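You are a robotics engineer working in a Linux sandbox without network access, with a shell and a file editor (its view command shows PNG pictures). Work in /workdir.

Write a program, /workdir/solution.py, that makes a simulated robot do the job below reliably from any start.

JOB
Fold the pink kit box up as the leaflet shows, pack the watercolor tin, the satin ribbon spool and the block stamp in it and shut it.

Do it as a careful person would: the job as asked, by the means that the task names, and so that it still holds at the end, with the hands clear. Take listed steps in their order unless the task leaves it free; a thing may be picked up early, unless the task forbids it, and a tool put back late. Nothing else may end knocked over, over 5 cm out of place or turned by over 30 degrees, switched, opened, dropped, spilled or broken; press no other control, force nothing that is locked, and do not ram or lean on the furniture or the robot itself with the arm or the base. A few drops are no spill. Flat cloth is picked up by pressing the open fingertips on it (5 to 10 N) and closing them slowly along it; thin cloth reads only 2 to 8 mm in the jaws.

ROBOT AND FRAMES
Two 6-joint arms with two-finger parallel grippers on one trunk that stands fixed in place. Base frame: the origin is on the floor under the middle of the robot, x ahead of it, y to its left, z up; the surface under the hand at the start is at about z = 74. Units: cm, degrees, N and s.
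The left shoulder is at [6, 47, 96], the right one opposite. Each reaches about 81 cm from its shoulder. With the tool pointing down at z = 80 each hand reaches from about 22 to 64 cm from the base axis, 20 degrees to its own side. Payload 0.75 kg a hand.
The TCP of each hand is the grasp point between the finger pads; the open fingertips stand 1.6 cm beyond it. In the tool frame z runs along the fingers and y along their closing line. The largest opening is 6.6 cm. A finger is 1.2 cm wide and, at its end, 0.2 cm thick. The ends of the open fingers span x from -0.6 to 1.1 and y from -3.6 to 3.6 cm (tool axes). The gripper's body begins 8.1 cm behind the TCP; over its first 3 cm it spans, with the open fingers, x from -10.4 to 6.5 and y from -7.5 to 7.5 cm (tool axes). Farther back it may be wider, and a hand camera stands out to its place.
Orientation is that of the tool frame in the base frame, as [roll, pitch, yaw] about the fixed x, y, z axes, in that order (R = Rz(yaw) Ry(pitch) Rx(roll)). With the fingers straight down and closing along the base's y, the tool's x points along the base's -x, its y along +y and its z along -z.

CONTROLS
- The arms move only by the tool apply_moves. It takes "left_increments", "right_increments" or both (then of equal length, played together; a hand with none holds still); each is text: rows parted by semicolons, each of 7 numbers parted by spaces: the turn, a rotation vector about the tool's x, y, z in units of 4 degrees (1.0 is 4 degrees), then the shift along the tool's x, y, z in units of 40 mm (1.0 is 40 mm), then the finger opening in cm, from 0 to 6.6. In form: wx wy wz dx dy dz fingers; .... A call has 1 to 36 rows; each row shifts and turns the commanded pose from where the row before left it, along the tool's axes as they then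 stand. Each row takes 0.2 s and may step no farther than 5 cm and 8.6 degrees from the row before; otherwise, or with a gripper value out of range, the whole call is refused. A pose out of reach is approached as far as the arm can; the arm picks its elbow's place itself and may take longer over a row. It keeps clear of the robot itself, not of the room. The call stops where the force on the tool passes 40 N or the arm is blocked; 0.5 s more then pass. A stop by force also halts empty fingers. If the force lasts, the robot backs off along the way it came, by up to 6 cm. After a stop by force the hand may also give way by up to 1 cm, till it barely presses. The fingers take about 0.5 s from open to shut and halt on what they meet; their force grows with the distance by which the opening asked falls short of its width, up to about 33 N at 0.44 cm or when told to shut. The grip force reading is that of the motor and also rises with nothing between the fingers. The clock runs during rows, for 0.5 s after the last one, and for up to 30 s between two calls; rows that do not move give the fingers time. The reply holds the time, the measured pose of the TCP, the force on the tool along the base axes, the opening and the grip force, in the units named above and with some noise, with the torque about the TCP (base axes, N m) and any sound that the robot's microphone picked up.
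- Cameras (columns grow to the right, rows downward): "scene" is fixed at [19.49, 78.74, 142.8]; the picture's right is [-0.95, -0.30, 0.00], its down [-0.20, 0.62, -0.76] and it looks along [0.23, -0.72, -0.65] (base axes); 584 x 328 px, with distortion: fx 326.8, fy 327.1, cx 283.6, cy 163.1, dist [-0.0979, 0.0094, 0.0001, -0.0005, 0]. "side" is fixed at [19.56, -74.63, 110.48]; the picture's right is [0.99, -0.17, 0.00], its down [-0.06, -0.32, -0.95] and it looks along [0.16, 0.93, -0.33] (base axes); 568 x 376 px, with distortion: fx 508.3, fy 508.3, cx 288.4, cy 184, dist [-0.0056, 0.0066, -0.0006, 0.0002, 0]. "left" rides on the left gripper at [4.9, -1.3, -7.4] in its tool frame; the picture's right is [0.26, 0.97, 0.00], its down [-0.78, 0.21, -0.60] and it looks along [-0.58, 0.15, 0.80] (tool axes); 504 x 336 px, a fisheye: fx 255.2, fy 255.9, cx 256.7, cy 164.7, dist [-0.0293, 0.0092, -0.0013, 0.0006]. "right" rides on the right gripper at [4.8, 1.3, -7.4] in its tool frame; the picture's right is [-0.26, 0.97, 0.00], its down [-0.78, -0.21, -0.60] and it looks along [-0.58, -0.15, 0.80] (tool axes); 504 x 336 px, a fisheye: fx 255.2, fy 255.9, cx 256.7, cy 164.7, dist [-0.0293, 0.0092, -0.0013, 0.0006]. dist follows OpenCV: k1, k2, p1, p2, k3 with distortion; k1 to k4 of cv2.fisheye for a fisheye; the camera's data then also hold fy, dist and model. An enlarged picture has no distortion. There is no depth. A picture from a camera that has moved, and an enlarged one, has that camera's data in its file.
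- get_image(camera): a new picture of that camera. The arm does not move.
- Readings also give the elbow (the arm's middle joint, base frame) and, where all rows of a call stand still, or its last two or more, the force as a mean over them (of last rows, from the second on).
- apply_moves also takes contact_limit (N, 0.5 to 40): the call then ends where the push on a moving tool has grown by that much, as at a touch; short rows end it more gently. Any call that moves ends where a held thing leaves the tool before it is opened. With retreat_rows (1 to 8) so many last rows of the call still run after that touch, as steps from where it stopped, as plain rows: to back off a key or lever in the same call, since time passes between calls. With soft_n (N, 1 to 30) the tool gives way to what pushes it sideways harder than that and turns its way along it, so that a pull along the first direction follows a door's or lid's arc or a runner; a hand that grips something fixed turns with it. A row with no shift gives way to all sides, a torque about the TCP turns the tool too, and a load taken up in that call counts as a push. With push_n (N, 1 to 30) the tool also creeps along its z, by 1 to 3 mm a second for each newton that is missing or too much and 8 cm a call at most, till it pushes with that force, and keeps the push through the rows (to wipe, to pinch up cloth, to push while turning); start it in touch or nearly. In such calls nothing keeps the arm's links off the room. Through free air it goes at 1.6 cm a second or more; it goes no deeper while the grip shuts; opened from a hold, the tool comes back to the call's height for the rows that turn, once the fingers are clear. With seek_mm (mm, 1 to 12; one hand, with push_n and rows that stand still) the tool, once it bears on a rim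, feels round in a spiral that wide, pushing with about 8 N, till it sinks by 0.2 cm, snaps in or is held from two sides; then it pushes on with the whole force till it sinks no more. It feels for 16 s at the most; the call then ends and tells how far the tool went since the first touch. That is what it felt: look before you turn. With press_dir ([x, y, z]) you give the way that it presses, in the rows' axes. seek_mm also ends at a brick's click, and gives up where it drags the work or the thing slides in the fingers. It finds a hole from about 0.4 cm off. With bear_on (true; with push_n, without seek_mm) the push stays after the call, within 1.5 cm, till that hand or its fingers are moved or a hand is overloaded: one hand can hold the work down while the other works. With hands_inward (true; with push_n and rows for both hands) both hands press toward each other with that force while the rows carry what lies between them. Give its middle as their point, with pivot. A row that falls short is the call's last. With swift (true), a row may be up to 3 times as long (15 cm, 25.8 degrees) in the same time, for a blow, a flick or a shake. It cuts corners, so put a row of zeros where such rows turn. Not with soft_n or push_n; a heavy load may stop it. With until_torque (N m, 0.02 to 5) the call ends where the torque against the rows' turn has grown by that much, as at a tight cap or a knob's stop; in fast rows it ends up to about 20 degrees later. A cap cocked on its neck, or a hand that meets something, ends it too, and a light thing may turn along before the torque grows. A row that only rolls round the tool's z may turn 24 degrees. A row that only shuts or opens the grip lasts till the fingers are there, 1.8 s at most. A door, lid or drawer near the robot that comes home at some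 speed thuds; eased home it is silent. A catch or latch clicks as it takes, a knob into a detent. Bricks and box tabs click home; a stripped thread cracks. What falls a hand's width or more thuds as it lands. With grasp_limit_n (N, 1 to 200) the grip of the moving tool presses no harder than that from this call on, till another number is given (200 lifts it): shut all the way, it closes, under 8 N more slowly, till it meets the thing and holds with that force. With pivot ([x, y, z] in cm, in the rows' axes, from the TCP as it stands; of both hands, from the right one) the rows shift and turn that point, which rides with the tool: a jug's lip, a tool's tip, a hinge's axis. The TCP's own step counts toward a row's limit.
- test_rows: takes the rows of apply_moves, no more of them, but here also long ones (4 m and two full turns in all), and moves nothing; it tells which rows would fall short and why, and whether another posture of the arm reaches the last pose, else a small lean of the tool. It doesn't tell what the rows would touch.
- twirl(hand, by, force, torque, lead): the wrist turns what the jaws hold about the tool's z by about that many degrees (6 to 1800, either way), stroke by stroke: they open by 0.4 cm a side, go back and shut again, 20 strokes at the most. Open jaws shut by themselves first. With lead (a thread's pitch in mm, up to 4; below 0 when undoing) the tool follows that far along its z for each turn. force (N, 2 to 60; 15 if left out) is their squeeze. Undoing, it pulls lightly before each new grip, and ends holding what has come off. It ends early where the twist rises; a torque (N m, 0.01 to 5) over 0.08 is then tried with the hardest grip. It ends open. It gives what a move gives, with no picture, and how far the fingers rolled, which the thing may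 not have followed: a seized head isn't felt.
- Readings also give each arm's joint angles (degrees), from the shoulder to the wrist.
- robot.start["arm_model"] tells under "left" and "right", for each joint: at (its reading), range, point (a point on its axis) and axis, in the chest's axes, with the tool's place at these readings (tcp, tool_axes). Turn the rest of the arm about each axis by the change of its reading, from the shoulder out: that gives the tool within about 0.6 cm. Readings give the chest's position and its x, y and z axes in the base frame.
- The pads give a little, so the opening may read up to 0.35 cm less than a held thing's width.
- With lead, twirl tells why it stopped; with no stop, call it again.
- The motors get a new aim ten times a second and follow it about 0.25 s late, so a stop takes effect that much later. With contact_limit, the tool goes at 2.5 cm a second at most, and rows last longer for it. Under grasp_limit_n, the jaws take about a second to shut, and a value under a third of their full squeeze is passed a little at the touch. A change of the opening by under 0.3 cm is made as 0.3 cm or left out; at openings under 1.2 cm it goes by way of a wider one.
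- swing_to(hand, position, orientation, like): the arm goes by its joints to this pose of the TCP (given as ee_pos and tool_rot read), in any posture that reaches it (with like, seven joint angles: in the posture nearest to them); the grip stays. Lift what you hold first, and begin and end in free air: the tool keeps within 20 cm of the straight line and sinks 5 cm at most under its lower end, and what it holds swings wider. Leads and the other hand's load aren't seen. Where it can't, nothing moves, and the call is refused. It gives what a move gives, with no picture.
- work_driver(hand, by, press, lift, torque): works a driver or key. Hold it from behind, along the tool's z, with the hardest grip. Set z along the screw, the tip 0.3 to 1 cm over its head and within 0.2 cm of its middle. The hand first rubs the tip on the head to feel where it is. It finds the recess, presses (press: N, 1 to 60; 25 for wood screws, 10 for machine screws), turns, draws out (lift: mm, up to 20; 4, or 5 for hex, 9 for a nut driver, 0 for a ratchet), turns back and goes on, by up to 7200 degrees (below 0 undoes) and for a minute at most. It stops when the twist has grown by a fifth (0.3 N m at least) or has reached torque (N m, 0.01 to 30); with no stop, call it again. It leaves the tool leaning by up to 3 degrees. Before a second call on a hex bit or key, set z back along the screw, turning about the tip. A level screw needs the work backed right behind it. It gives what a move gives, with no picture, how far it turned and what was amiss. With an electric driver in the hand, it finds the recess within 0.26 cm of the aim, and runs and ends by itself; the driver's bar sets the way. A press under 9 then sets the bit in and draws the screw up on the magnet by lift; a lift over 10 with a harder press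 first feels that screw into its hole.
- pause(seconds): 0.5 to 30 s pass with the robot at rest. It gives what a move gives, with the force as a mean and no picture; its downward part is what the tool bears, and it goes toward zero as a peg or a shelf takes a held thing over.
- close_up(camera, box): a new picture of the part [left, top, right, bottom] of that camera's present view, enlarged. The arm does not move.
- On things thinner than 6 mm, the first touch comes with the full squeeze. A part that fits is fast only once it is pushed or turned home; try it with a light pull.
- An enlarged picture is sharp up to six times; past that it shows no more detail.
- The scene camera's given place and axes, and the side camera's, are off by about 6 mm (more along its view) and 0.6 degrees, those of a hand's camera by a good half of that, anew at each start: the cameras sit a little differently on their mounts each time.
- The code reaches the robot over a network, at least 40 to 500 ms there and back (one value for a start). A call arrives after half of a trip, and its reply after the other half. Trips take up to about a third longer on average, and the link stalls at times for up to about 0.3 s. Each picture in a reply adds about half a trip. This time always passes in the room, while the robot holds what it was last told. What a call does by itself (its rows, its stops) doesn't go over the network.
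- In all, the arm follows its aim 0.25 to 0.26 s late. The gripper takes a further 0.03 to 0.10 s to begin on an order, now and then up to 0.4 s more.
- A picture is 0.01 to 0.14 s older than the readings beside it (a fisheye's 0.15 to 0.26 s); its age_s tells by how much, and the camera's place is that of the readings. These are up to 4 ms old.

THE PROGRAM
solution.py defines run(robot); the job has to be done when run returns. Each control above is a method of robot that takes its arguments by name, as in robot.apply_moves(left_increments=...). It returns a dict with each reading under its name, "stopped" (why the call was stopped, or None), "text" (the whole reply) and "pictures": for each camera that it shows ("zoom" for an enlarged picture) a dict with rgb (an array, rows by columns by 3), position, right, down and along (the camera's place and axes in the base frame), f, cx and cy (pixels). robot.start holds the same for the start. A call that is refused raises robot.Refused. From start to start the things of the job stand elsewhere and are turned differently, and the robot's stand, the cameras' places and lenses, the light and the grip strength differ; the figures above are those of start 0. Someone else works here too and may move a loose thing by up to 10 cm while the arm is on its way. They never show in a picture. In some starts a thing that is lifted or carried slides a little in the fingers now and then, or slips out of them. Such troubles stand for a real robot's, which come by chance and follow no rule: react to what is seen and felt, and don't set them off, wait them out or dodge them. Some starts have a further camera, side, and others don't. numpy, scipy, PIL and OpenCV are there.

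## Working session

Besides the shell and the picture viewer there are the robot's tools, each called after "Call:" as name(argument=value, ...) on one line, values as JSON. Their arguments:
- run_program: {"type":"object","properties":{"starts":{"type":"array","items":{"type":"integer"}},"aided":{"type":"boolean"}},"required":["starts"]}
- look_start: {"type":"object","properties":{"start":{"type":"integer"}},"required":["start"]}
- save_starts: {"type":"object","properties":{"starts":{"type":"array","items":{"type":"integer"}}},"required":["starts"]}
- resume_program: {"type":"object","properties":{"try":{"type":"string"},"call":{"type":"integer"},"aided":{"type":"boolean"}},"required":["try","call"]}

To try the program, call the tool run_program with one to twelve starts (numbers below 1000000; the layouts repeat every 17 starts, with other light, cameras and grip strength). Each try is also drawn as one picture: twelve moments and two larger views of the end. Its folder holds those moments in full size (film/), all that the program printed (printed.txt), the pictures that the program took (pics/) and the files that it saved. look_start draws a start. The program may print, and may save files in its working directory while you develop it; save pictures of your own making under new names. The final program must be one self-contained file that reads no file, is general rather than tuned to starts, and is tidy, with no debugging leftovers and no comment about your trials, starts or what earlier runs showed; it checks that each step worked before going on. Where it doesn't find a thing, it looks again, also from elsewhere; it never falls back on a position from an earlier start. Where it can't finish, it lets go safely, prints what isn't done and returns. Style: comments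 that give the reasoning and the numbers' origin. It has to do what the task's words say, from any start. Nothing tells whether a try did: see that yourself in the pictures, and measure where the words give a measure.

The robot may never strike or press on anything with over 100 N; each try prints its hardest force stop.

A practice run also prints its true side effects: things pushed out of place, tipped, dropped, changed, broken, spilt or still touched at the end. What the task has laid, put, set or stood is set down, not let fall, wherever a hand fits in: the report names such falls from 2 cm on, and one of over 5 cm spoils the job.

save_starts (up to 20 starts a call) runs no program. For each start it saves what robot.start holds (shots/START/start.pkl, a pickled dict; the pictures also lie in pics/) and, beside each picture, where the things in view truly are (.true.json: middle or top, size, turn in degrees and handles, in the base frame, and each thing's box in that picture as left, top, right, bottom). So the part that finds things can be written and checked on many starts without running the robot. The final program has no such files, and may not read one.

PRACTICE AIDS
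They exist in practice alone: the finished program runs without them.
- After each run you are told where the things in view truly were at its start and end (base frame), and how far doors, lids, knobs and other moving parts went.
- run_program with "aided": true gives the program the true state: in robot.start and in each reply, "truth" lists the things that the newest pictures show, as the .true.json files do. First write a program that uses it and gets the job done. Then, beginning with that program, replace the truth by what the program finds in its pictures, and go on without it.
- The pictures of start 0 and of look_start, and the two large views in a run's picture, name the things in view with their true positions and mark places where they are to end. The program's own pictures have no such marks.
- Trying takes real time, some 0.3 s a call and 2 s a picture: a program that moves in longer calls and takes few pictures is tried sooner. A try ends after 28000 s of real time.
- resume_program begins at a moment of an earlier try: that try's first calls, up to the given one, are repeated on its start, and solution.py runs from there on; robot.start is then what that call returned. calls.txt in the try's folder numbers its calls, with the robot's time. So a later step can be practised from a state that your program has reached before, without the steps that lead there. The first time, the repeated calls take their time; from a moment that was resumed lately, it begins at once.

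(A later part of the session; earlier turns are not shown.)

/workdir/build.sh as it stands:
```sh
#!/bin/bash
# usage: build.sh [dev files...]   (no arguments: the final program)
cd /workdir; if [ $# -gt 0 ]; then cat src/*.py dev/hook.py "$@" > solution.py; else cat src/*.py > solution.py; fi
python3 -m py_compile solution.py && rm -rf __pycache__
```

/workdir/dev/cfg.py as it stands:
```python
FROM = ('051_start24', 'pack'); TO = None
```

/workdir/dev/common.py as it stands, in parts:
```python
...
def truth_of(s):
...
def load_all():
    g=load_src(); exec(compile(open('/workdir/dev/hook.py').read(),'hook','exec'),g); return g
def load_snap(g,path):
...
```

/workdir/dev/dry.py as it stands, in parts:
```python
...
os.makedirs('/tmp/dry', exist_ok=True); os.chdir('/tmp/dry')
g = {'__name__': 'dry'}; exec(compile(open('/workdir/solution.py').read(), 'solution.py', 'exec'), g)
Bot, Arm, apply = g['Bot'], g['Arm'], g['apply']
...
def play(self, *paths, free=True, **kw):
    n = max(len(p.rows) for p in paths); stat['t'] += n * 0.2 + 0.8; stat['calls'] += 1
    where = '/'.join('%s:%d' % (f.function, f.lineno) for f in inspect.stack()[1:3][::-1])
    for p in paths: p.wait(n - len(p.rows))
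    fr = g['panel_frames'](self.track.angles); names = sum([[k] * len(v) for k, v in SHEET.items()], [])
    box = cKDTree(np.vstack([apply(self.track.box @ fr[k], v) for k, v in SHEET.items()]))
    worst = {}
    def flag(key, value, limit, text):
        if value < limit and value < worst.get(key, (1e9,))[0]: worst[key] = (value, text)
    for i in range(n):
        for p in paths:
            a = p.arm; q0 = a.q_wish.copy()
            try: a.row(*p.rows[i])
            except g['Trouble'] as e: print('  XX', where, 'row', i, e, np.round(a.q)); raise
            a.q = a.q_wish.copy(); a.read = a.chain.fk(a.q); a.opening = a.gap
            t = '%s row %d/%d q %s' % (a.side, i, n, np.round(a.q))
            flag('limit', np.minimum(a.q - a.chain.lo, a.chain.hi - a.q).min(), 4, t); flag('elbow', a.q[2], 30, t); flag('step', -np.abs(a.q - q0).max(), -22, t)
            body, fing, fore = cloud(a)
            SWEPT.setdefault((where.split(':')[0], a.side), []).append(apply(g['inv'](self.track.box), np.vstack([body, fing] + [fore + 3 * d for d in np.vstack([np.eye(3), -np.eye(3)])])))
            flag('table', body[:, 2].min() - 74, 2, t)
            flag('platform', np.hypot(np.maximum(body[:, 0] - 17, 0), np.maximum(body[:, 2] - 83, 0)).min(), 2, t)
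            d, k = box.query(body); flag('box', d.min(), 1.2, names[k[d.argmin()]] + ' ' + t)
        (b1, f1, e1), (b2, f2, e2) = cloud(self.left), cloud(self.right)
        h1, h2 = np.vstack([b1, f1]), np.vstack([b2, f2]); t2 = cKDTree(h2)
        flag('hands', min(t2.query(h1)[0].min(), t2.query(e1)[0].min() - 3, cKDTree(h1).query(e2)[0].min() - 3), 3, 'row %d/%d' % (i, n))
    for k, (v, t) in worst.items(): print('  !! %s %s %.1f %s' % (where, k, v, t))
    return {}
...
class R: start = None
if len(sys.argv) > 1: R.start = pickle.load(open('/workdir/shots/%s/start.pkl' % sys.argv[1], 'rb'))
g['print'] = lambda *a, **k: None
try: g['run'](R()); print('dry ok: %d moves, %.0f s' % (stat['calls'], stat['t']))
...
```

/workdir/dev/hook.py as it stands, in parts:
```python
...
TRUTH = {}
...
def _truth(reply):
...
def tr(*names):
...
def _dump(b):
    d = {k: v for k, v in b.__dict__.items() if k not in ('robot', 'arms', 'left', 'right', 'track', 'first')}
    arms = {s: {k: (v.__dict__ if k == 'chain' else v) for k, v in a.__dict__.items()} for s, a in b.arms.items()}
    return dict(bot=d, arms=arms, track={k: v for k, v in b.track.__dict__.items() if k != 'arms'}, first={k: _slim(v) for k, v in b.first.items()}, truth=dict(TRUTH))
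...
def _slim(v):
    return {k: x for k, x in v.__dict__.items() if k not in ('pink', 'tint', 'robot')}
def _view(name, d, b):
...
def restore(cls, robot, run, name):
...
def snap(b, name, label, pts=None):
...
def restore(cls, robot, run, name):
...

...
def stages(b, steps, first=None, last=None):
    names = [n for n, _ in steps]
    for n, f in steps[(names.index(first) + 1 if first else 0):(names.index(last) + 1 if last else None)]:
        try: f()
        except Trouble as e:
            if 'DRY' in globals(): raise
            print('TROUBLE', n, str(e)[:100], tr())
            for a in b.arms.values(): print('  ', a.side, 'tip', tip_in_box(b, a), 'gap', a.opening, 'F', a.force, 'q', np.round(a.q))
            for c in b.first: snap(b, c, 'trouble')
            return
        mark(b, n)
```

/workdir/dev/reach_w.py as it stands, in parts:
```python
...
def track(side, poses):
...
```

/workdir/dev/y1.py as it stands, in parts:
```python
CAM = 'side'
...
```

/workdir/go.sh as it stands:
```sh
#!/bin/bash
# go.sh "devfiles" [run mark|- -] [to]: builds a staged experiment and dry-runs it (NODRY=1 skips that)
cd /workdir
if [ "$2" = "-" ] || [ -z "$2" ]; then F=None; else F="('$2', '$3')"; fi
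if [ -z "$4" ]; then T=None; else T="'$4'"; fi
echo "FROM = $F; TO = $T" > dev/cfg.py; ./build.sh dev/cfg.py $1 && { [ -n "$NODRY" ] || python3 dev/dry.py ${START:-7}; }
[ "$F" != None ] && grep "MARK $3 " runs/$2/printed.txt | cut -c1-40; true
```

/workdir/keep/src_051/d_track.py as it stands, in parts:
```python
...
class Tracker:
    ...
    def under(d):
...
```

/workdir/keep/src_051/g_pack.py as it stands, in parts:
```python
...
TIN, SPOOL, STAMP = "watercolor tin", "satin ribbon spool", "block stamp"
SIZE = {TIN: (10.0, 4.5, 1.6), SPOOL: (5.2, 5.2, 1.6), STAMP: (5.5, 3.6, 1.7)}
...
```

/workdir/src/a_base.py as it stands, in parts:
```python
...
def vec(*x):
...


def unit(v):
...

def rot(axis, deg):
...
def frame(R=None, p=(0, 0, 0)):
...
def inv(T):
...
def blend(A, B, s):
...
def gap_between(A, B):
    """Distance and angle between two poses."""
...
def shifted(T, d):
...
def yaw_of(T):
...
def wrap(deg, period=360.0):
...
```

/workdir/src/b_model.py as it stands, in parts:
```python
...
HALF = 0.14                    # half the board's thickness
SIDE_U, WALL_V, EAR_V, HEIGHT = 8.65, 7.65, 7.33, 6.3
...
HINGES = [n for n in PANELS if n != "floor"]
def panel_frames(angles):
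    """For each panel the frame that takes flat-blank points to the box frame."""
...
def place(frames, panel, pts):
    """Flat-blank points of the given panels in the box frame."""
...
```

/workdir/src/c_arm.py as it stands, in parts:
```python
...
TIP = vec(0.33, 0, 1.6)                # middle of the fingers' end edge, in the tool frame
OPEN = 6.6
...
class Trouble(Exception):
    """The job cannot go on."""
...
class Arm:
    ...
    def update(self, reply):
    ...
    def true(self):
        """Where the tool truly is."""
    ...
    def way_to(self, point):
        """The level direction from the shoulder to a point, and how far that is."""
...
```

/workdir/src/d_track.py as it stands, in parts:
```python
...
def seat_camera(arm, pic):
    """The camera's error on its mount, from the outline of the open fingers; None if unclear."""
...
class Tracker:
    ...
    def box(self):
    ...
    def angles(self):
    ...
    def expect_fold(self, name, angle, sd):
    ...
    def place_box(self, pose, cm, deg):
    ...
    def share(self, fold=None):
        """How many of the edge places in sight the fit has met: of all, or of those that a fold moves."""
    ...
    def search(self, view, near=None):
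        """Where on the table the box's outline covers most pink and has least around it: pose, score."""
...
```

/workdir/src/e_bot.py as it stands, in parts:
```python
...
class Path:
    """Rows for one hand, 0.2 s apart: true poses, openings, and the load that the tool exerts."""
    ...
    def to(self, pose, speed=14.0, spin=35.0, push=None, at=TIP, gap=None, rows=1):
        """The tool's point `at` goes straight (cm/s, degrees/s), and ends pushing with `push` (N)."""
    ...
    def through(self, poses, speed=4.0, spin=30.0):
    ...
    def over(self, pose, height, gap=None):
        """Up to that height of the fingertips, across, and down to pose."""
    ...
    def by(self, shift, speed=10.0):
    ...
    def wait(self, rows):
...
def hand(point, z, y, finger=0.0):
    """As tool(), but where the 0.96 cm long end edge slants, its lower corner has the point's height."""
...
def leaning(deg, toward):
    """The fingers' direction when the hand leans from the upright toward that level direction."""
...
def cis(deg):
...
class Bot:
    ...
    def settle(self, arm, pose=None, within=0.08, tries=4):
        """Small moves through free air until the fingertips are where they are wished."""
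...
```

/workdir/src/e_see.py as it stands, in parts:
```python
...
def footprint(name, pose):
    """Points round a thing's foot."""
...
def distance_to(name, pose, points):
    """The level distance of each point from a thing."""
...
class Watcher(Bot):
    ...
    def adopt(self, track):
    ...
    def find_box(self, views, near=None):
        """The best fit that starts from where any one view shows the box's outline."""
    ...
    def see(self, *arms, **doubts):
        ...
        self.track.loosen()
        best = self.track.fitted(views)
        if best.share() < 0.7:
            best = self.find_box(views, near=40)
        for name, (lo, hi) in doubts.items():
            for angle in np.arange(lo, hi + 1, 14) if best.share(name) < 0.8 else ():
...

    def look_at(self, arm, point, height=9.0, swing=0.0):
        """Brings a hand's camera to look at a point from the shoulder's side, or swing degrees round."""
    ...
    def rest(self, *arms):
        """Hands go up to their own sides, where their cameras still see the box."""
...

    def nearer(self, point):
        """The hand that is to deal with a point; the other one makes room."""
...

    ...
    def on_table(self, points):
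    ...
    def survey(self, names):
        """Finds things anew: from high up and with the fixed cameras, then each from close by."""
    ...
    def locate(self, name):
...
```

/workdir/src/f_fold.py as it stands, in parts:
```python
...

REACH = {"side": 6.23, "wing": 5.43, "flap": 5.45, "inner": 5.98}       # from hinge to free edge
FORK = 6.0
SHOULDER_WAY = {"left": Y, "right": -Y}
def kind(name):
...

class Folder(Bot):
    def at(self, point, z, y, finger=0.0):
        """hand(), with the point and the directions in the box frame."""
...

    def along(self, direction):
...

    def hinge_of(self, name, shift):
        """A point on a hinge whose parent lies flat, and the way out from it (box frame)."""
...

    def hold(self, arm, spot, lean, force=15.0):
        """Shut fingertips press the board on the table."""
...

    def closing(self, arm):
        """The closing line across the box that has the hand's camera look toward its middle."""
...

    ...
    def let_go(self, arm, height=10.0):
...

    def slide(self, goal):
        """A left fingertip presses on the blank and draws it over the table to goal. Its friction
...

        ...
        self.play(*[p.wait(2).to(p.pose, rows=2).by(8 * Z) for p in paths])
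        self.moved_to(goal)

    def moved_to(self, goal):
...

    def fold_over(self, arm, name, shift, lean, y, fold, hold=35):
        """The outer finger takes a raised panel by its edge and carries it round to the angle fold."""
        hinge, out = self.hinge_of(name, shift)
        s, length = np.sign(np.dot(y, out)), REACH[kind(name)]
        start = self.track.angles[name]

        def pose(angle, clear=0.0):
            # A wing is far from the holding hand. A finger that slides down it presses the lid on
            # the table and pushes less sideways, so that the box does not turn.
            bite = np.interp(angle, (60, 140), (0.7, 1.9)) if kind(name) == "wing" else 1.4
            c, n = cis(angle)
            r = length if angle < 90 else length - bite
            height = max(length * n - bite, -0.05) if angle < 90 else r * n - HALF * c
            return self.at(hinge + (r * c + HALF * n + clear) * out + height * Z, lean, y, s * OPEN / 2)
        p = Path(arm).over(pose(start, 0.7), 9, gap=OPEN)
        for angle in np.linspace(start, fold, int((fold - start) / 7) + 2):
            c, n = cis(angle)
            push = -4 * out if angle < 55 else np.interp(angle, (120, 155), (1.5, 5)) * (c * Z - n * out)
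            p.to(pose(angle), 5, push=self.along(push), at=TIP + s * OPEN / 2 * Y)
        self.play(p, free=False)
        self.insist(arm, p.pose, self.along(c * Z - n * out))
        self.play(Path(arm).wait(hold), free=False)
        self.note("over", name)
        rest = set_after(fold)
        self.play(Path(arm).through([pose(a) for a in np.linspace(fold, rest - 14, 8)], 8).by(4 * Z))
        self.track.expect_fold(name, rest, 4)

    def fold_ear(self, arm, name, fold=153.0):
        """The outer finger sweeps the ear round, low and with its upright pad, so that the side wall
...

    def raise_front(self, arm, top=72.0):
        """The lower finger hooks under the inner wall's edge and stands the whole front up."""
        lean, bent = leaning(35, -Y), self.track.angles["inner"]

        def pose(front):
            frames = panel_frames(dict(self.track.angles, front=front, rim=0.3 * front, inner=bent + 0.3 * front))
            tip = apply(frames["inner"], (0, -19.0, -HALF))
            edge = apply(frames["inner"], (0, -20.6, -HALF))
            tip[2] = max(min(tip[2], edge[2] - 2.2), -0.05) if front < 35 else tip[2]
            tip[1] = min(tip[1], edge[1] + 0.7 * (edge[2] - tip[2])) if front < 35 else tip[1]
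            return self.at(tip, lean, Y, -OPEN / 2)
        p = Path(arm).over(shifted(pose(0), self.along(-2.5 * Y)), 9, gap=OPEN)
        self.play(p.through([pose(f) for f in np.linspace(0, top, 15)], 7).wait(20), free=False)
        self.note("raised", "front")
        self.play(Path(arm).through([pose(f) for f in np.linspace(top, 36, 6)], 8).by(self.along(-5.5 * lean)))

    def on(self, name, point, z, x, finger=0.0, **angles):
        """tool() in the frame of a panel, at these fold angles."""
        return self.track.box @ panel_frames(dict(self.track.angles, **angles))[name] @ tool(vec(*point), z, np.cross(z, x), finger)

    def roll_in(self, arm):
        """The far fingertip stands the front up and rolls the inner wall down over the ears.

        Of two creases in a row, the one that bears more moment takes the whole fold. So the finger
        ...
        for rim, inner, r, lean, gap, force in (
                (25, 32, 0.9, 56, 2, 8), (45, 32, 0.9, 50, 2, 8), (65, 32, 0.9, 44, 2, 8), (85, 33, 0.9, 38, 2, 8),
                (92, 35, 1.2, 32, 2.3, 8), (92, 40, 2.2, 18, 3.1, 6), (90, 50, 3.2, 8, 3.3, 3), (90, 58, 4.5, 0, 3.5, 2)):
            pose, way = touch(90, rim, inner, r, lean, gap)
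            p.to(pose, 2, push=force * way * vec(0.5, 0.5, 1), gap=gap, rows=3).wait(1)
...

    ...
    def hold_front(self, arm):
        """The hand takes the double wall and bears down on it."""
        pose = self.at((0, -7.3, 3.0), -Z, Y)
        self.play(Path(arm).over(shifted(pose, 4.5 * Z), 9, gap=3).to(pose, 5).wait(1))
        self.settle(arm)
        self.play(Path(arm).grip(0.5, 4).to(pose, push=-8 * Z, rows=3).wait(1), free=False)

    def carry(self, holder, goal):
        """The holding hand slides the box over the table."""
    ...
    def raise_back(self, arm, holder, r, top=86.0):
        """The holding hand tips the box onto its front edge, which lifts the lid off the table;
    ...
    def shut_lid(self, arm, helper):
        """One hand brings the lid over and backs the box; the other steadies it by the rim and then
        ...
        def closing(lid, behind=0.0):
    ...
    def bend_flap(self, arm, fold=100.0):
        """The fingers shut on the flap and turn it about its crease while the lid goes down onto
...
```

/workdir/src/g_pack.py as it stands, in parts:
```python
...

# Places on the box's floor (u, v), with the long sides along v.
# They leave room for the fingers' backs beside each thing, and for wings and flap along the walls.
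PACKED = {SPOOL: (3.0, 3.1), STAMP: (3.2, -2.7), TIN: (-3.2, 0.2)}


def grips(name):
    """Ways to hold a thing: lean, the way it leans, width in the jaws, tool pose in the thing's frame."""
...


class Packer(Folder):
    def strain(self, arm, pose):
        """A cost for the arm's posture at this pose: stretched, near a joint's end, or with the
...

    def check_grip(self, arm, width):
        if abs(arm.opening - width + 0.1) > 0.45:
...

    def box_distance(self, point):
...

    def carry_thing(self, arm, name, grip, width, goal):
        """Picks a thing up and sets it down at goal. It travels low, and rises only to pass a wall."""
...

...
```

```bash
cd /workdir && python3 - <<'E'
s=open('src/e_see.py').read()
s=s.replace("""            best = self.find_box(views, near=40)
""","""            views += [self.picture(name) for name in self.fixed]
            best = self.find_box(views, near=40)
""")
open('src/e_see.py','w').write(s)
s=open('src/f_fold.py').read()
def cut(s,a,b,new):
    i=s.index(a); j=s.index(b,i); return s[:i]+new+s[j:]
s=s.replace("class Folder(Bot)","class Folder(Watcher)").replace('REACH = {"side": 6.23, "wing": 5.43, "flap": 5.45, "inner": 5.98}','REACH = {"side": 6.23, "wing": 5.43}')
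s=cut(s,"    def hold(self","    def closing(self",'''    def come_to(self, *aims):
        """Hands come to their poses, (arm, pose, opening) each, and see that the box is still there."""
        before = self.track.box
        self.play(*[Path(arm).over(pose, 10, gap=gap).wait(1) for arm, pose, gap in aims])
        self.see(*[aim[0] for aim in aims])
        if gap_between(before, self.track.box)[0] > 1.5:
            raise Trouble("the box has been moved")

    def hold(self, arm, spot, lean, force=15.0):
        """Shut fingertips press the board on the table."""
        def pose(up=0.0):
            return self.at((*spot, HALF + up), leaning(lean, SHOULDER_WAY[arm.side]), -self.closing(arm))
        self.come_to((arm, pose(3), 0))
        self.play(Path(arm).to(pose(0.3), 4).wait(1))
        self.play(Path(arm).to(pose(), 1.5).to(pose(), push=-force * Z, rows=3).wait(1), free=False)

''')
s=cut(s,"    def slide(self","    def fold_over(self",'''    def pressing(self, arm, start, end):
        """The easiest pose in which shut fingertips press at start and can go on to end; or None."""
        way, _ = arm.way_to(start)
        poses = [hand(start, leaning(lean, -way), np.cross(Z, way)) for lean in (10, 20, 30, 40)]
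        costs = [arm.strain(T) + arm.strain(shifted(T, end - start)) for T in poses]
        return poses[np.argmin(costs)] if min(costs) < np.inf else None

    def slide(self, goal, spots):
        """Fingertips press on the blank, each hand's at its spot, and draw it over the table to goal."""
        start = self.track.box
        poses = {arm: self.pressing(arm, apply(start, spot), apply(goal, spot)) for arm, spot in spots.items()}

        def pose(arm, s, up=0.0):
            return shifted(poses[arm], apply(blend(start, goal, s), spots[arm]) - apply(start, spots[arm]) + up * Z)
        self.come_to(*[(arm, pose(arm, 0, 3), 0) for arm in spots])
        self.play(*[Path(arm).to(pose(arm, 0, 0.3), 4).wait(1) for arm in spots])
        paths = [Path(arm).to(pose(arm, 0), 1.5).to(pose(arm, 0), push=-7 * Z, rows=3) for arm in spots]
        cm, deg = gap_between(start, goal)
        for s in np.linspace(0, 1, int(cm + 0.4 * deg) + 3):
            for p in paths:
                way = unit(pose(p.arm, s + 0.01)[:3, 3] - pose(p.arm, s)[:3, 3])
                p.to(pose(p.arm, s), 100, push=3 * way - 7 * Z)
        self.play(*[p.wait(2).to(p.pose, rows=2).by(10 * Z).grip(OPEN, 3) for p in paths])
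        self.track.place_box(goal, 1, 3)

''')
s=s.replace("self.moved_to(goal)","self.track.place_box(goal, 1, 3)")
s=cut(s,"    def fold_over(self","        self.play(p, free=False)\n        self.insist",'''    def fold_over(self, arm, name, shift, lean, y, fold, hold=35):
        """The outer finger takes a panel by its edge and carries it round to the angle fold. A flat
        one it lifts by friction, pushing on the edge, until it is steep enough to get under."""
        hinge, out = self.hinge_of(name, shift)
        s, length = np.sign(np.dot(y, out)), REACH[kind(name)]
        start = max(self.track.angles[name], 0)

        def pose(angle, clear=0.0):
            # A wing is far from the holding hand. A finger that slides down it presses the lid on
            # the table and pushes less sideways, so that the box does not turn.
            if kind(name) == "wing":
                bite = np.interp(angle, (60, 140), (0.7, 1.9))
            else:
                bite = np.interp(angle, (40, 70), (min(length * cis(start)[1] + 0.2, 1.4), 1.4))
            c, n = cis(angle)
            r = length if angle < 90 else length - bite
            height = max(length * n - bite, -0.2) if angle < 90 else r * n - HALF * c
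            roll = np.interp(height, (0, 2), (0.11, 0)) * out       # keeps the inner finger off the floor
            return self.at(hinge + (r * c + HALF * n + clear) * out + height * Z, lean - roll, y, s * OPEN / 2)
        tip = TIP + s * OPEN / 2 * Y
        self.play(Path(arm).over(shifted(pose(start, 0.8), 0.7 * Z), 10, gap=OPEN).wait(1))
        self.settle(arm, within=0.15, tries=2)
        p = Path(arm).to(pose(start, 0.8), 2).to(pose(start), 2).to(pose(start), push=self.along(-5 * out), at=tip, rows=3).wait(1)
        for angle in np.linspace(start, fold, int((fold - start) / 6) + 2):
            c, n = cis(angle)
            push = -np.interp(angle, (15, 50), (5, 3)) * out if angle < 55 else np.interp(angle, (120, 155), (1.5, 5)) * (c * Z - n * out)
            p.to(pose(angle), 5, push=self.along(push), at=tip)
''')
s=cut(s,"    def raise_front(self","    def on(self",'''    def raise_front(self, arm, top=72.0):
        """The lower finger pushes on the inner wall's edge and lifts it; then it slides under it
        like a ramp and stands the whole front up."""
        lean, start = leaning(38, -Y), self.track.angles["front"]

        def pose(front, clear=0.0):
            frames = panel_frames(dict(self.track.angles, front=front, rim=0.25 * front, inner=0.25 * front))
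            c, n = cis(max(52, 1.5 * front))        # down along the finger or the wall, the steeper of the two
            tip = apply(frames["inner"], (0, -20.6, -HALF)) + np.interp(front, (15, 35), (0.1, 1.6)) * vec(0, c, -n)
            return self.at(tip - clear * Y, lean, Y, -OPEN / 2)
        tip = TIP - OPEN / 2 * Y
        self.play(Path(arm).over(shifted(pose(start, 1.5), 0.7 * Z), 10, gap=OPEN).wait(1))
        self.settle(arm, within=0.15, tries=2)
        p = Path(arm).to(pose(start, 1.0), 2).to(pose(start), 2).to(pose(start), push=self.along(3 * Y), at=tip, rows=3).wait(1)
        for front in np.linspace(start, top, 22):
            p.to(pose(front), 6, push=self.along(np.interp(front, (15, 35), (3, 0)) * Y), at=tip)
        self.play(p.wait(20), free=False)
        self.note("raised", "front")
        self.play(Path(arm).through([pose(f) for f in np.linspace(top, 36, 6)], 8).by(self.along(-5.5 * lean)))
        for name, angle in (("front", 47), ("rim", 6), ("inner", 4)):
            self.track.expect_fold(name, angle, 7)

''')
s=s.replace("""                (25, 32, 0.9, 56, 2, 8), (45, 32, 0.9, 50, 2, 8), (65, 32, 0.9, 44, 2, 8), (85, 33, 0.9, 38, 2, 8),
                (92, 35, 1.2, 32, 2.3, 8), (92, 40, 2.2, 18, 3.1, 6), (90, 50, 3.2, 8, 3.3, 3), (90, 58, 4.5, 0, 3.5, 2)):
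""","""                (25, 14, 0.9, 56, 2, 8), (45, 14, 0.9, 50, 2, 8), (65, 14, 0.9, 44, 2, 8), (85, 15, 0.9, 38, 2, 8),
                (92, 18, 1.2, 32, 2.3, 8), (92, 28, 2.2, 18, 3.1, 6), (90, 45, 3.2, 8, 3.3, 3), (90, 58, 4.5, 0, 3.5, 2)):
""")
s=s.replace("""        pose = self.at((0, -7.3, 3.0), -Z, Y)
        self.play(Path(arm).over(shifted(pose, 4.5 * Z), 9, gap=3).to(pose, 5).wait(1))
""","""        self.come_to((arm, self.at((0, -7.3, 8.5), -Z, Y), 3))
        pose = self.at((0, -7.3, 3.0), -Z, Y)
        self.play(Path(arm).to(shifted(pose, 4.5 * Z), 5).to(pose, 5).wait(1))
""")
open('src/f_fold.py','w').write(s)

s=open('src/g_pack.py').read()
s=cut(s,"# Places on the box's floor","def grips",'''# Places on the box's floor (u, v), with the long sides along v.
# They leave room for the fingers' backs beside each thing, and for wings and flap along the walls.
PACKED = {SPOOL: (2.8, 3.1), STAMP: (3.0, -2.7), TIN: (-2.75, 0.2)}


''')
s=cut(s,"class Packer(Folder)","    def check_grip",'''def in_the_way(name, pose, boxes):
    """Whether a thing lies where the blank, or a finger beside it, passes at any of these poses."""
    u, v, _ = np.vstack([apply(inv(box), footprint(name, pose)) for box in boxes]).T
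    return np.any((v < 36) & ((np.abs(u) < 17.5) & (v > -16) | (np.abs(u) < 10.5) & (v > -24)))


class Packer(Folder):
    def room(self, name, points):
        """How far these points stay from the other things."""
        return min([distance_to(n, T, points).min() for n, T in self.things.items() if n != name], default=9)

    def inside(self, name):
        u, v, _ = apply(inv(self.track.box), footprint(name, self.things[name])).T
        return np.abs(u).max() < SIDE_U + 0.3 and np.abs(v).max() < WALL_V + 0.3

    def best_move(self, arm, name, goals, most_lean=40):
        """The easiest grip that can take a thing and set it on one of goals(turn), a list with the
        best first: (grip, width, goal), or None."""
        options = []
        for lean, turn, width, grip in grips(name):
            start = self.things[name] @ grip
            if lean <= most_lean and (most_lean > 8 or width == SIZE[name][1]):
                room = self.room(name, apply(start, [TIP + s * (width / 2 + 0.9) * Y for s in (-1, 1)]))
                cost = arm.strain(start) + lean / 15 + 3 * max(2 - room, 0) + width / 4
                if cost < np.inf and room > 0.9:
                    options.append((cost, turn, grip, width))
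        moves = []
        for cost, turn, grip, width in sorted(options, key=lambda o: o[0])[:20]:
            for rank, goal in enumerate(goals(turn)[:25]):
                total = cost + arm.strain(goal @ grip) + rank / 10
                if total < np.inf:
                    moves.append((total, grip, width, goal))
                    break
        return min(moves, key=lambda m: m[0])[1:] if moves else None

''')
i=s.index("    def carry_thing")
s=s[:i]+'''    def move_thing(self, arm, name, grip, width, goal):
        """Picks a thing up and sets it down at goal. It travels low, and rises only to pass a wall.
        Nothing is done if a last look from above finds it gone from its place."""
        before = self.things[name]
        above = shifted(before @ grip @ frame(p=2 * X), 7 * Z)
        self.play(Path(arm).over(above, 10, gap=OPEN).wait(1))
        if not self.spot(name, arm, before[:3, 3]) or gap_between(before, self.things[name])[0] > 1.5:
            return
        start, end = self.things[name] @ grip, goal @ grip
        self.play(Path(arm).to(shifted(start, 2.2 * Z), 8, gap=min(width + 1.8, OPEN)).wait(1))
        self.settle(arm)
        self.play(Path(arm).to(start, 4).wait(1), free=False)
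        try:
            self.play(Path(arm).grip(0, 7), free=False, grasp_limit_n=18)
            self.check_grip(arm, width)
            p = Path(arm).by(2.4 * Z, 6)
            way = np.linspace(0, 1, 30)[:, None] * (start - end)[:3, 3]
            if self.box_distance(goal[:3, 3]) == 0 and self.track.angles["front"] > 45:
                for d in [d for d in way if self.box_distance(end[:3, 3] + d) > SIZE[name][0] / 2 + 2.5][:1]:
                    p.to(shifted(end, d * (1, 1, 0) + 2.4 * Z), 14, 45)
                self.play(p.wait(1), carrying=True)
                self.check_grip(arm, width)
                p = Path(arm).by(5.2 * Z, 14).to(shifted(end, 7.4 * Z), 16, 42).wait(1)
            self.play(p.to(shifted(end, 2.4 * Z), 14, 45).wait(1), carrying=True)
            self.play(Path(arm).to(shifted(end, 0.5 * Z), 5).to(shifted(end, -0.05 * Z), 2).wait(1), free=False, carrying=True)
            self.check_grip(arm, width)
            self.things[name] = goal
        except Slipped:
            self.things[name] = arm.true() @ inv(grip)
            self.things[name][2, 3] = TABLE_Z
        self.play(Path(arm).grip(width + 0.6, 4).by(9 * Z, 8), grasp_limit_n=200)

    def draw_near(self, arm, name):
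        """Shut fingertips press on a thing's top and draw it toward the shoulder, by the freest way."""
        pose = self.things[name]
        top = pose[:3, 3] + SIZE[name][2] * Z
        way, far = arm.way_to(top)
        shifts = [rot(Z, a) @ -way * np.clip(far - 54, 4, 13) for a in (0, -15, 15, -30, 30, -45, 45)]

        def freedom(shift):
            swept = np.vstack([footprint(name, shifted(pose, s * shift)) for s in (0.3, 0.6, 1)])
            return min(self.room(name, swept), min(map(self.box_distance, swept)), 2.5)
        shift = max(shifts, key=freedom)
        start = self.pressing(arm, top, top + shift)
        if start is None:
            raise Trouble("the %s is out of reach" % name)
        self.play(Path(arm).over(shifted(start, 2 * Z), 10, gap=0).wait(1))
        self.settle(arm, shifted(start, 0.5 * Z))
        p = Path(arm).to(start, 1.5).to(start, push=-5 * Z, rows=3)
        p.to(shifted(start, shift), 5, push=2 * unit(shift) - 5 * Z).wait(1)
        self.play(p.to(p.pose, rows=2).by(8 * Z))
        self.things[name] = shifted(pose, shift)

    def free_places(self, name, xs, ys, fits):
        """Poses on the table that fit, with finger room all round; the nearest to the grid's middle first."""
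        places = []
        for pose in (flat_pose(x, y, TABLE_Z, yaw) for x in xs for y in ys for yaw in range(0, 360, 30)):
            points = footprint(name, pose)
            room = self.room(name, points)
            if room > 2.5 and fits(pose) and self.on_table(points + 0.6 * (points - pose[:3, 3])):
                places.append((np.hypot(pose[0, 3] - np.mean(xs), pose[1, 3] - ys[0]) - 2 * min(room, 4.5), pose))
        return [pose for _, pose in sorted(places, key=lambda place: place[0])]

    def clear_way(self, boxes):
        """Things in the blank's way are set aside on the right, from where they are packed later.
        Those that only the left hand can take, it first sets down between the hands."""
        def far(pose):
            return self.right.way_to(pose[:3, 3])[1]

        def misplaced(name):
            return in_the_way(name, self.things[name], boxes) or far(self.things[name]) > 71
        for _ in range(12):
            name = min(filter(misplaced, SIZE), key=lambda n: far(self.things[n]), default=None)
            if name is None:
                return
            self.locate(name)
            if not misplaced(name):
                continue
            aside = self.free_places(name, range(32, 60, 3), range(-24, -42, -2),
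                                     lambda T: 33 < far(T) < 55 and not in_the_way(name, T, boxes))
            between = self.free_places(name, range(35, 45, 3), range(2, -12, -2), lambda T: far(T) < 56)
            for arm, other, places in ((self.right, self.left, aside), (self.left, self.right, between)):
                def facing(turn):       # the places at which this grip leans toward the shoulder
                    return [T for T in places if np.dot(rot(Z, yaw_of(T) + turn)[:, 0], arm.way_to(T[:3, 3])[0]) < -0.9]
                move = self.best_move(arm, name, facing)
                if move:
                    self.rest(other)
                    self.move_thing(arm, name, *move)
                    self.locate(name)
                    break
            else:
                self.draw_near(self.nearer(self.things[name][:3, 3]), name)
        raise Trouble("no room can be made for folding")

    def pack(self, name):
        def places(turn):
            return [self.track.box @ flat_pose(*PACKED[name], HALF, -90 - turn)]
        for _ in range(8):
            self.locate(name)
            if self.inside(name):
                return
            move = self.best_move(self.right, name, places, most_lean=8)
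            if move:
                self.move_thing(self.right, name, *move)
            else:
                self.draw_near(self.right, name)
        raise Trouble("the %s does not get into the box" % name)
'''
open('src/g_pack.py','w').write(s)
E
cat > src/h_job.py <<'E'


# ---------------------------------------------------------------- the job

# Where the box lies for each part of the work: the narrow strip that both hands reach.
FOR_FRONT = flat_pose(39, 5, TABLE_Z + HALF, 0)
FOR_LID = flat_pose(41, 5, TABLE_Z + HALF, 0)
FOR_PACKING = flat_pose(39.5, -3.5, TABLE_Z + HALF, 0)


class Job(Packer):
    def angle(self, name):
        return self.track.angles[name]

    def look_round(self):
        """Finds the blank, learns from it how the hands and cameras truly sit, and finds the things."""
        for side, arm in self.arms.items():
            mount = seat_camera(arm, self.first[side])
            if mount is not None:
                arm.mount = mount
        found = self.find_box(list(self.first.values()))
        if found.share() < 0.5:
            self.rest(self.left, self.right)
            found = self.find_box([self.picture(name) for name in self.first])
        if found.share() < 0.5:
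            raise Trouble("the box is not to be found")
        self.adopt(found)
        self.rest(self.left, self.right)
        self.see(self.left, self.right)
        for arm, v in ((self.left, 4), (self.right, -10)):
            for height, swing in ((16, -50), (9, 0), (12, 50)):
                if self.look_at(arm, apply(self.track.box, (0, v, 0)), height, swing):
                    self.see(arm)
            self.rest(arm)
        self.survey(list(SIZE))

    def calibrate(self):
        """Looks at the blank from postures like those of the work: position, fingers, closing line."""
        left = (((-4, 16, 16), (0, 0, -1), (0, 1, 0)), ((2, 14, 10), (0.3, -0.3, -1), (-1, 0.5, 0)),
                ((-6, 22, 12), (-0.3, 0.1, -1), (0, 1, 0)), ((-2, 14, 10), (0.1, -0.4, -1), (1, 0.1, 0)))
        right = (((-6, -14, 16), (0, 0.2, -1), (0, 1, 0)), ((-4, -14, 10), (0, 0.3, -1), (1, 0.5, 0)),
                 ((0, -12, 12), (0.3, 0.5, -1), (0, 1, 0)), ((-2, -12, 10), (0.1, 0.4, -1), (-1, 0.1, 0)))
        for pair in zip(left, right):
            self.play(*[Path(arm).to(self.at(p, vec(*z), vec(*y))).wait(1)
                        for arm, (p, z, y) in zip((self.left, self.right), pair)])
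            self.see(self.left, self.right)

    def lay_out(self):
        """Draws the blank to its place. It takes two fingertips far apart to turn it."""
        for _ in range(6):
            start = self.track.box
            cm, deg = gap_between(start, FOR_FRONT)
            there = cm < 1 and deg < 2.5
            spots = {self.left: vec(0, 21, HALF), self.right: vec(0, -17.5 if self.angle("front") < 5 else -3, HALF)}
            goal = FOR_FRONT
            if any(self.pressing(arm, apply(start, spot), apply(goal, spot)) is None for arm, spot in spots.items()):
                spots, goal = {self.left: vec(0, 5, HALF)}, shifted(start, 0.6 * (goal - start)[:3, 3])
            self.clear_way([blend(start, goal, s) for s in np.linspace(0, 1, 7)] + [FOR_FRONT])
            if there:
                return
            self.rest(*[arm for arm in self.arms.values() if arm not in spots or abs(arm.wish[1, 3]) < 15])
            self.slide(goal, spots)
            self.see(*spots)
        raise Trouble("the blank does not slide to its place")

    def bend(self, arm, name, least, move, *arguments):
        """Repeats a move until its fold is seen to stay at the least angle or more."""
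        for tries in range(4):
            before = self.angle(name)
            if before >= least:
                return
            if tries < 3:
                move(arm, name, *arguments)
                self.see(arm, **{name: (min(before, 0), least + 15)})
        raise Trouble("the fold %s does not stay" % name)

    def make_ready(self):
        self.lay_out()
        self.rest(self.left, self.right)
        self.calibrate()

    def sides(self):
        self.lay_out()
        self.make_room(self.left)
        self.hold(self.right, (0, -5.5), 27)
        for name in ("sideR", "sideL"):
            self.bend(self.left, name, 84, self.fold_over, 4, leaning(26, Y), X, 157)
        self.make_room(self.left)
        self.let_go(self.right)

    def make_room(self, arm):
        s = 1 if arm is self.left else -1
        self.play(Path(arm).over(self.at((-2, s * 18, 14), leaning(20, s * Y), self.closing(arm)), 14))

    def front_ears(self):
        self.lay_out()
        self.make_room(self.right)
        self.hold(self.left, (0, 5), 33)
        for name in ("frontearR", "frontearL"):
            self.bend(self.right, name, 80, self.fold_ear)

    def front_wall(self):
        if not self.left.touching:
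            self.front_ears()
        self.bend(self.right, "front", 33, lambda arm, _: self.raise_front(arm))
        self.roll_in(self.right)
        if not self.seat_tabs(self.right):
            raise Trouble("the tabs do not click home")
        for name in HINGES:
            if name.startswith(("side", "front", "rim", "inner")):
                self.track.expect_fold(name, {"rim": 82, "inner": 97.5}.get(name, 90), 0.5)
        self.let_go(self.left)

    def take_box(self, goal):
        if not self.right.touching:
            self.make_room(self.left)
            self.hold_front(self.right)
        for _ in range(3):
            cm, deg = gap_between(self.track.box, goal)
            if cm < 0.8 and deg < 3:
                break
            self.carry(self.right, goal)
            self.see(self.left)

    def back_ears(self):
        self.take_box(FOR_LID)
        for name in ("backearR", "backearL"):
            self.bend(self.left, name, 78, self.fold_ear)

    def lift_lid(self):
        self.bend(self.left, "back", 24, lambda arm, _: self.raise_back(arm, self.right, 17.8 if self.angle("flap") < 15 else 11.5))

    def bend_lid_parts(self):
        self.take_box(FOR_LID)
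        self.lift_lid()
        for name in ("wingL", "wingR"):
            self.bend(self.left, name, 30, self.bend_wing)
        self.bend_flap(self.left)
        self.see(self.left, flap=(0, 70), back=(0, 40))
        if self.angle("flap") < 40:
            raise Trouble("the flap does not stay bent")

    def crease_wings(self):
        self.take_box(FOR_LID)
        self.play(Path(self.right).to(self.right.wish, push=-16 * Z, rows=3), free=False)
        for name in ("wingR", "wingL"):
            self.bend(self.left, name, 88, self.fold_over, 2.1, leaning(0, Y), X, 160)

    def open_for_packing(self):
        self.take_box(FOR_LID)
        self.lift_lid()
        self.play(Path(self.left).by(10 * Z))
        self.take_box(FOR_PACKING)
        self.play(Path(self.right).to(self.right.wish, rows=2).grip(3, 3).by(7 * Z))
        self.see(self.left, self.right)

    def fill(self):
        for name in PACKED:
            self.pack(name)

    def shut(self):
        self.see(self.left, self.right)
        self.shut_lid(self.left, self.right)
        self.rest(self.left, self.right)
        for name, angle in (("back", 90), ("lid", 90), ("flap", 90), ("wingL", 90), ("wingR", 90)):
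            self.track.expect_fold(name, angle, 2)
        self.see(self.left, self.right, lid=(30, 90))
        if self.angle("back") + self.angle("lid") < 175:
            raise Trouble("the lid does not stay shut")

    def steps(self):
        return [("find the box and the things", self.look_round), ("lay the blank out", self.make_ready),
                ("fold the sides up", self.sides), ("fold the front ears in", self.front_ears),
                ("roll the front wall in", self.front_wall), ("fold the back ears in", self.back_ears),
                ("bend the wings and the flap", self.bend_lid_parts), ("crease the wings", self.crease_wings),
                ("raise the back wall", self.open_for_packing), ("pack the things", self.fill),
                ("shut the lid", self.shut)]
E
python3 - <<'E'
s=open('/workdir/src/e_see.py').read()
s=s.replace("""    def nearer(self, point):""","""    def nearer(self, point):""")
open('/workdir/src/e_see.py','w').write(s)
E
cat > dev/z1.py <<'E'
DRY = 'DRY' in globals() and DRY
class Dev(Job):
    def note(self, *words):
        if DRY: return
        if words[1] is None: return
        if SNAPS and re.search(SNAPS, '%s %s' % words[:2]):
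            pts = [[u, v, z] for u in (-13, 13) for v in (-20, 14) for z in (0, 10)]
            if words[1] in ('flap', 'wingL', 'wingR', 'back'): pts = [[u, v, z] for u in (-14, 14) for v in (-9, 30) for z in (0, 18)]
            if words[1] == 'lid': pts = [[u, v, z] for u in (-10, 10) for v in (-11, 11) for z in (0, 16)]
            snap(self, CAM if CAM in self.first else 'scene', words[0], pts)
        print('   .', *words, tr())
    def picture(self, name):
        v = super().picture(name); v.file = self.ncall, name; return v
    def zoom(self, name, points):
        v = super().zoom(name, points); v.file = self.ncall, 'zoom'; return v
    def seen(self, views, best):
        _os.makedirs('s', exist_ok=True); d = _dump(self); d['first'] = {}
        _pk.dump(([{k: x for k, x in _slim(v).items()} for v in views], d), open('s/%03d_see.pk' % self.ncall, 'wb')) if KEEP else 0
        if 'pink kit box' not in TRUTH: return print('   see[%d] %.2f' % (self.ncall, best.share()), best.box[:2, 3], round(yaw_of(best.box), 1), ' '.join('%s=%d' % (n, a) for n, a in best.angles.items() if abs(a - self.__dict__.setdefault('was', {}).get(n, 0)) > 4 and not self.was.update({n: a})))
        t = TRUTH['pink kit box']; p = best.box; e = np.r_[p[:2, 3] - t['centre'][:2], wrap(yaw_of(p) - t['yaw'])]
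        bad = ['%s %.0f not %.0f' % (n, a, TRUTH[n]['now']) for n, a in best.angles.items() if n in TRUTH and 'old' not in TRUTH[n] and abs(a - TRUTH[n]['now']) > 5]
        news = tr().split('tilt')[1][3:]; jump = np.abs(e - getattr(self, 'err', e * 0)); self.err = e
        if bad or news or best.share() < 0.8 or max(jump[:2]) > 0.25 or jump[2] > 1.5:
            print('   see[%d] %.2f' % (self.ncall, best.share()), t['centre'][:2], t['yaw'], 'err', e, news, '!!' * bool(bad), ', '.join(bad))
    def spotted(self, name, found):
        t = TRUTH.get(name); s, p = found[0] if found else (0, None)
        e = None if p is None or t is None else np.r_[p[:2, 3] - t['centre'][:2], wrap(yaw_of(p) - t['yaw'], 180) * (name != SPOOL)]
        if s < 0.8 or e is not None and (max(abs(e[:2])) > 0.5 or abs(e[2]) > 4): print('   spot[%d] %s %.2f' % (self.ncall, name[-5:], s), e, t and t['centre'])
    def move_thing(self, arm, name, grip, width, goal):
        a = self.things[name][:2, 3]; super().move_thing(arm, name, grip, width, goal)
        t = TRUTH.get(name); print('   move', arm.side, name[-5:], a, 'lean %.0f' % np.degrees(np.arccos(-grip[2, 2])), '->', goal[:2, 3], round(wrap(yaw_of(goal), 180)), t and (t['centre'], t['yaw'], t['tilt']))
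    def draw_near(self, arm, name):
        a = self.things[name][:2, 3]; super().draw_near(arm, name); t = TRUTH.get(name)
        print('   draw', arm.side, name[-5:], a, '->', self.things[name][:2, 3], t and (t['centre'], t['yaw']))
if DRY:
    class Dev(Dev):
        def see(self, *a, **k): pass
        def picture(self, name): return self.first[name]
        def zoom(self, name, points): return self.first[name]
        def map_table(self, view): self.table += 1
        def spot(self, name, arm, foot): return True
        def seat_tabs(self, arm): super().seat_tabs(arm); return True
        def check_grip(self, *a): pass
        def candidates(self, name, *a):
            t = TRUTH[name]; self.things[name] = flat_pose(*t['centre'][:2], 74, t['yaw']); return [(1, self.things[name])]
        def fold_over(self, arm, name, *a):
            super().fold_over(arm, name, *a)
            if name[:4] == 'side':
                for e in ('front', 'back'): self.track.expect_fold(e + 'ear' + name[-1], -42, 1)
def run(robot):
    if FROM: b = restore(Dev, robot, *FROM)
    else: _truth(robot.start); b = Dev(robot)
    stages(b, [(f.__name__, f) for _, f in b.steps()], FROM and FROM[1], TO)
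E
python3 - <<'E'
s=open('/workdir/go.sh').read()
s=s.replace('echo "FROM = $F; TO = $T"','echo "FROM = $F; TO = $T; SNAPS = \'$SNAPS\'; CAM = \'${CAM:-scene}\'; KEEP = ${KEEP:-1}"')
open('/workdir/go.sh','w').write(s)
s=open('/workdir/dev/dry.py').read()
s=s.replace("g = {'__name__': 'dry'};","g = {'__name__': 'dry', 'DRY': True};")
s=s.replace("g['print'] = lambda *a, **k: None","""g['print'] = print if os.environ.get('V') else lambda *a, **k: None
from common import truth_of
R.start['truth'] = list(truth_of(sys.argv[1]).values())
SKIP = os.environ.get('SKIP', 'box').split(',')""")
s=s.replace("    for k, (v, t) in worst.items(): print(","    for p in paths: p.arm.touching = not free\n    for k, (v, t) in worst.items():\n      if k not in SKIP: print(")
open('/workdir/dev/dry.py','w').write(s)
s=open('/workdir/dev/hook.py').read()
s=s.replace("if 'DRY' in globals(): raise","if globals().get('DRY'): raise")
s=s.replace("""    d = {k: v for k, v in b.__dict__.items() if k not in ('robot', 'arms', 'left', 'right', 'track', 'first')}""","""    d = {k: v for k, v in b.__dict__.items() if k not in ('robot', 'arms', 'left', 'right', 'track', 'first')}""")
s=s.replace("if k not in ('pink', 'tint', 'robot')","if k not in ('pink', 'tint', 'robot', 'wood')")
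open('/workdir/dev/hook.py','w').write(s)
E
time V=1 START=12 ./go.sh dev/z1.py 2>&1 | cut -c1-170
```

```text
  !! fold_over:1978/fold_over:1244 platform 0.9 left row 12/14 q [ 56.  26. 122.  53.  12. -76.]
  !! fold_over:1978/fold_over:1251 platform 0.9 left row 1/37 q [ 56.  27. 122.  58.  11. -81.]
  !! bend:1728/fold_ear:1283 hands 3.0 row 54/75
   move right spool [ 48.8 -31.2] lean 8 -> [42.3 -0.4] -10 ([48.8, -31.2, 74.8], -88.0, 0)
   move right stamp [ 56.1 -22.3] lean 0 -> [42.5 -6.2] -90 ([56.1, -22.3, 74.8], -140.0, 0)
   move right r tin [ 32.8 -27. ] lean 0 -> [36.75 -3.3 ] -90 ([32.8, -27.0, 74.8], -84.0, 0)
dry ok: 136 moves, 592 s
real	0m21.987s
user	0m22.185s
sys	0m0.342s
```

```bash
cd /workdir && python3 - <<'E'
s=open('src/h_job.py').read()
s=s.replace("""FOR_FRONT = flat_pose(39, 5, TABLE_Z + HALF, 0)
FOR_LID = flat_pose(41, 5, TABLE_Z + HALF, 0)
""","""FOR_FOLDING = flat_pose(40.5, 5, TABLE_Z + HALF, 0)
""").replace("FOR_FRONT","FOR_FOLDING").replace("FOR_LID","FOR_FOLDING")
open('src/h_job.py','w').write(s)
s=open('src/f_fold.py').read()
s=s.replace("(0.11, 0)","(0.1, 0)")
open('src/f_fold.py','w').write(s)
E
V=1 START=12 ./go.sh dev/z1.py 2>&1 | cut -c1-170;  ./go.sh dev/z1.py - - make_ready >/dev/null; for s in 0 1 2 3 4 5 6 8 9 10 11 13 14 15 16; do echo "== $s"; V=1 python3 dev/dry.py $s 2>&1 | cut -c1-130 | sed 's/(\[.*//'; done
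```

```text
  !! bend:1727/fold_ear:1283 hands 3.0 row 53/74
   move right spool [ 48.8 -31.2] lean 8 -> [42.3 -0.4] -10 ([48.8, -31.2, 74.8], -88.0, 0)
   move right stamp [ 56.1 -22.3] lean 0 -> [42.5 -6.2] -90 ([56.1, -22.3, 74.8], -140.0, 0)
   move right r tin [ 32.8 -27. ] lean 0 -> [36.75 -3.3 ] -90 ([32.8, -27.0, 74.8], -84.0, 0)
dry ok: 135 moves, 589 s
== 0
   move right r tin [ 30.4 -16. ] lean 0 -> [ 41. -24.] 30 
   move right spool [50.9 -9.7] lean 8 -> [ 47. -32.] 30 
dry ok: 41 moves, 114 s
== 1
   move right r tin [ 34.4 -20.7] lean 0 -> [ 44. -30.] 0 
   move right stamp [ 44.9 -19.6] lean 0 -> [ 35. -24.] 60 
dry ok: 41 moves, 116 s
== 2
   move right r tin [ 52.5 -16.2] lean 0 -> [ 44. -24.] 30 
   move right spool [45.8 -6.5] lean 0 -> [ 50. -32.] -90 
   move left stamp [63.5 11. ] lean 40 -> [41. -4.] 60 
   move right stamp [41. -4.] lean 0 -> [ 41. -34.] 0 
dry ok: 63 moves, 174 s
== 3
   move right r tin [38.8 -8.5] lean 0 -> [ 44. -24.] 30 
   move right spool [57.6 -9.4] lean 20 -> [ 50. -32.] 0 
dry ok: 42 moves, 126 s
== 4
   move right spool [ 40.8 -12.3] lean 0 -> [ 47. -24.] 30 
dry ok: 32 moves, 94 s
== 5
   move right r tin [ 38.4 -21.9] lean 0 -> [ 44. -26.] 30 
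   move right spool [ 53.6 -11. ] lean 8 -> [ 50. -34.] -60 
dry ok: 41 moves, 115 s
== 6
   move right r tin [ 35.5 -18. ] lean 0 -> [ 44. -32.] 0 
   move right spool [ 49.9 -14.1] lean 0 -> [ 38. -24.] 0 
dry ok: 46 moves, 132 s
== 8
   move right stamp [ 41.5 -21.3] lean 0 -> [ 44. -24.] 30 
dry ok: 32 moves, 89 s
== 9
  !! look_round:1682/rest:1058 elbow 17.1 left row 0/14 q [ 57.  50.  17.   0. 114.  59.]
  !! look_round:1682/rest:1058 step -27.8 left row 1/14 q [55. 36. 45.  1. 99. 52.]
   move right r tin [ 35.9 -26.5] lean 0 -> [ 44. -26.] 30 
   move right spool [ 51.9 -19. ] lean 0 -> [ 56. -26.] -60 
  !! lay_out:1716/slide:1214 platform 1.6 right row 3/5 q [ 59.  27. 115.   1.  27.  -3.]
  !! lay_out:1716/slide:1221 platform 1.5 right row 0/39 q [ 59.  28. 115.   1.  26.  -3.]
dry ok: 40 moves, 111 s
== 10
   move right stamp [ 38.1 -21.1] lean 0 -> [ 41. -26.] 30 
   move right spool [ 57.9 -10.7] lean 20 -> [ 47. -34.] 60 
dry ok: 42 moves, 116 s
== 11
   move right r tin [ 38.5 -15.5] lean 0 -> [ 44. -28.] 30 
dry ok: 33 moves, 96 s
== 13
  !! look_round:1682/rest:1058 elbow 16.9 right row 0/13 q [ 58.  54.  17.  -1. 110.  58.]
  !! look_round:1682/rest:1058 step -25.1 right row 1/13 q [57. 41. 42. -1. 97. 51.]
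   move right spool [40.3 -7.1] lean 0 -> [ 44. -24.] 60 
   move left r tin [46.3  6.8] lean 0 -> [35.  0.] -60 
   move right r tin [35.  0.] lean 0 -> [ 50. -32.] 30 
   move left stamp [64.2 12.4] lean 30 -> [38. -2.] 30 
   move right stamp [38. -2.] lean 0 -> [ 35. -28.] 30 
dry ok: 79 moves, 227 s
== 14
   move right r tin [50.4 -6.1] lean 20 -> [ 47. -30.] 30 
dry ok: 37 moves, 115 s
== 15
   move right spool [ 33.2 -20.2] lean 0 -> [ 47. -24.] -90 
dry ok: 33 moves, 96 s
== 16
   move right stamp [ 51.7 -21.3] lean 0 -> [ 44. -24.] -60 
dry ok: 33 moves, 95 s
```

```bash
cd /workdir && python3 - <<'E'
s=open('src/g_pack.py').read()
old=s[s.index("    return np.any((v < 36)"):s.index("class Packer")]
s=s.replace(old,"""    return np.any((v < 36) & (v > -np.select([np.abs(u) < 3.5, np.abs(u) < 10, np.abs(u) < 17.5], [25.5, 22.3, 16], -36)))


""")
open('src/g_pack.py','w').write(s)
E
NODRY=1 SNAPS='raised|over' ./go.sh dev/z1.py - - front_wall
```

```text
(no output)
```

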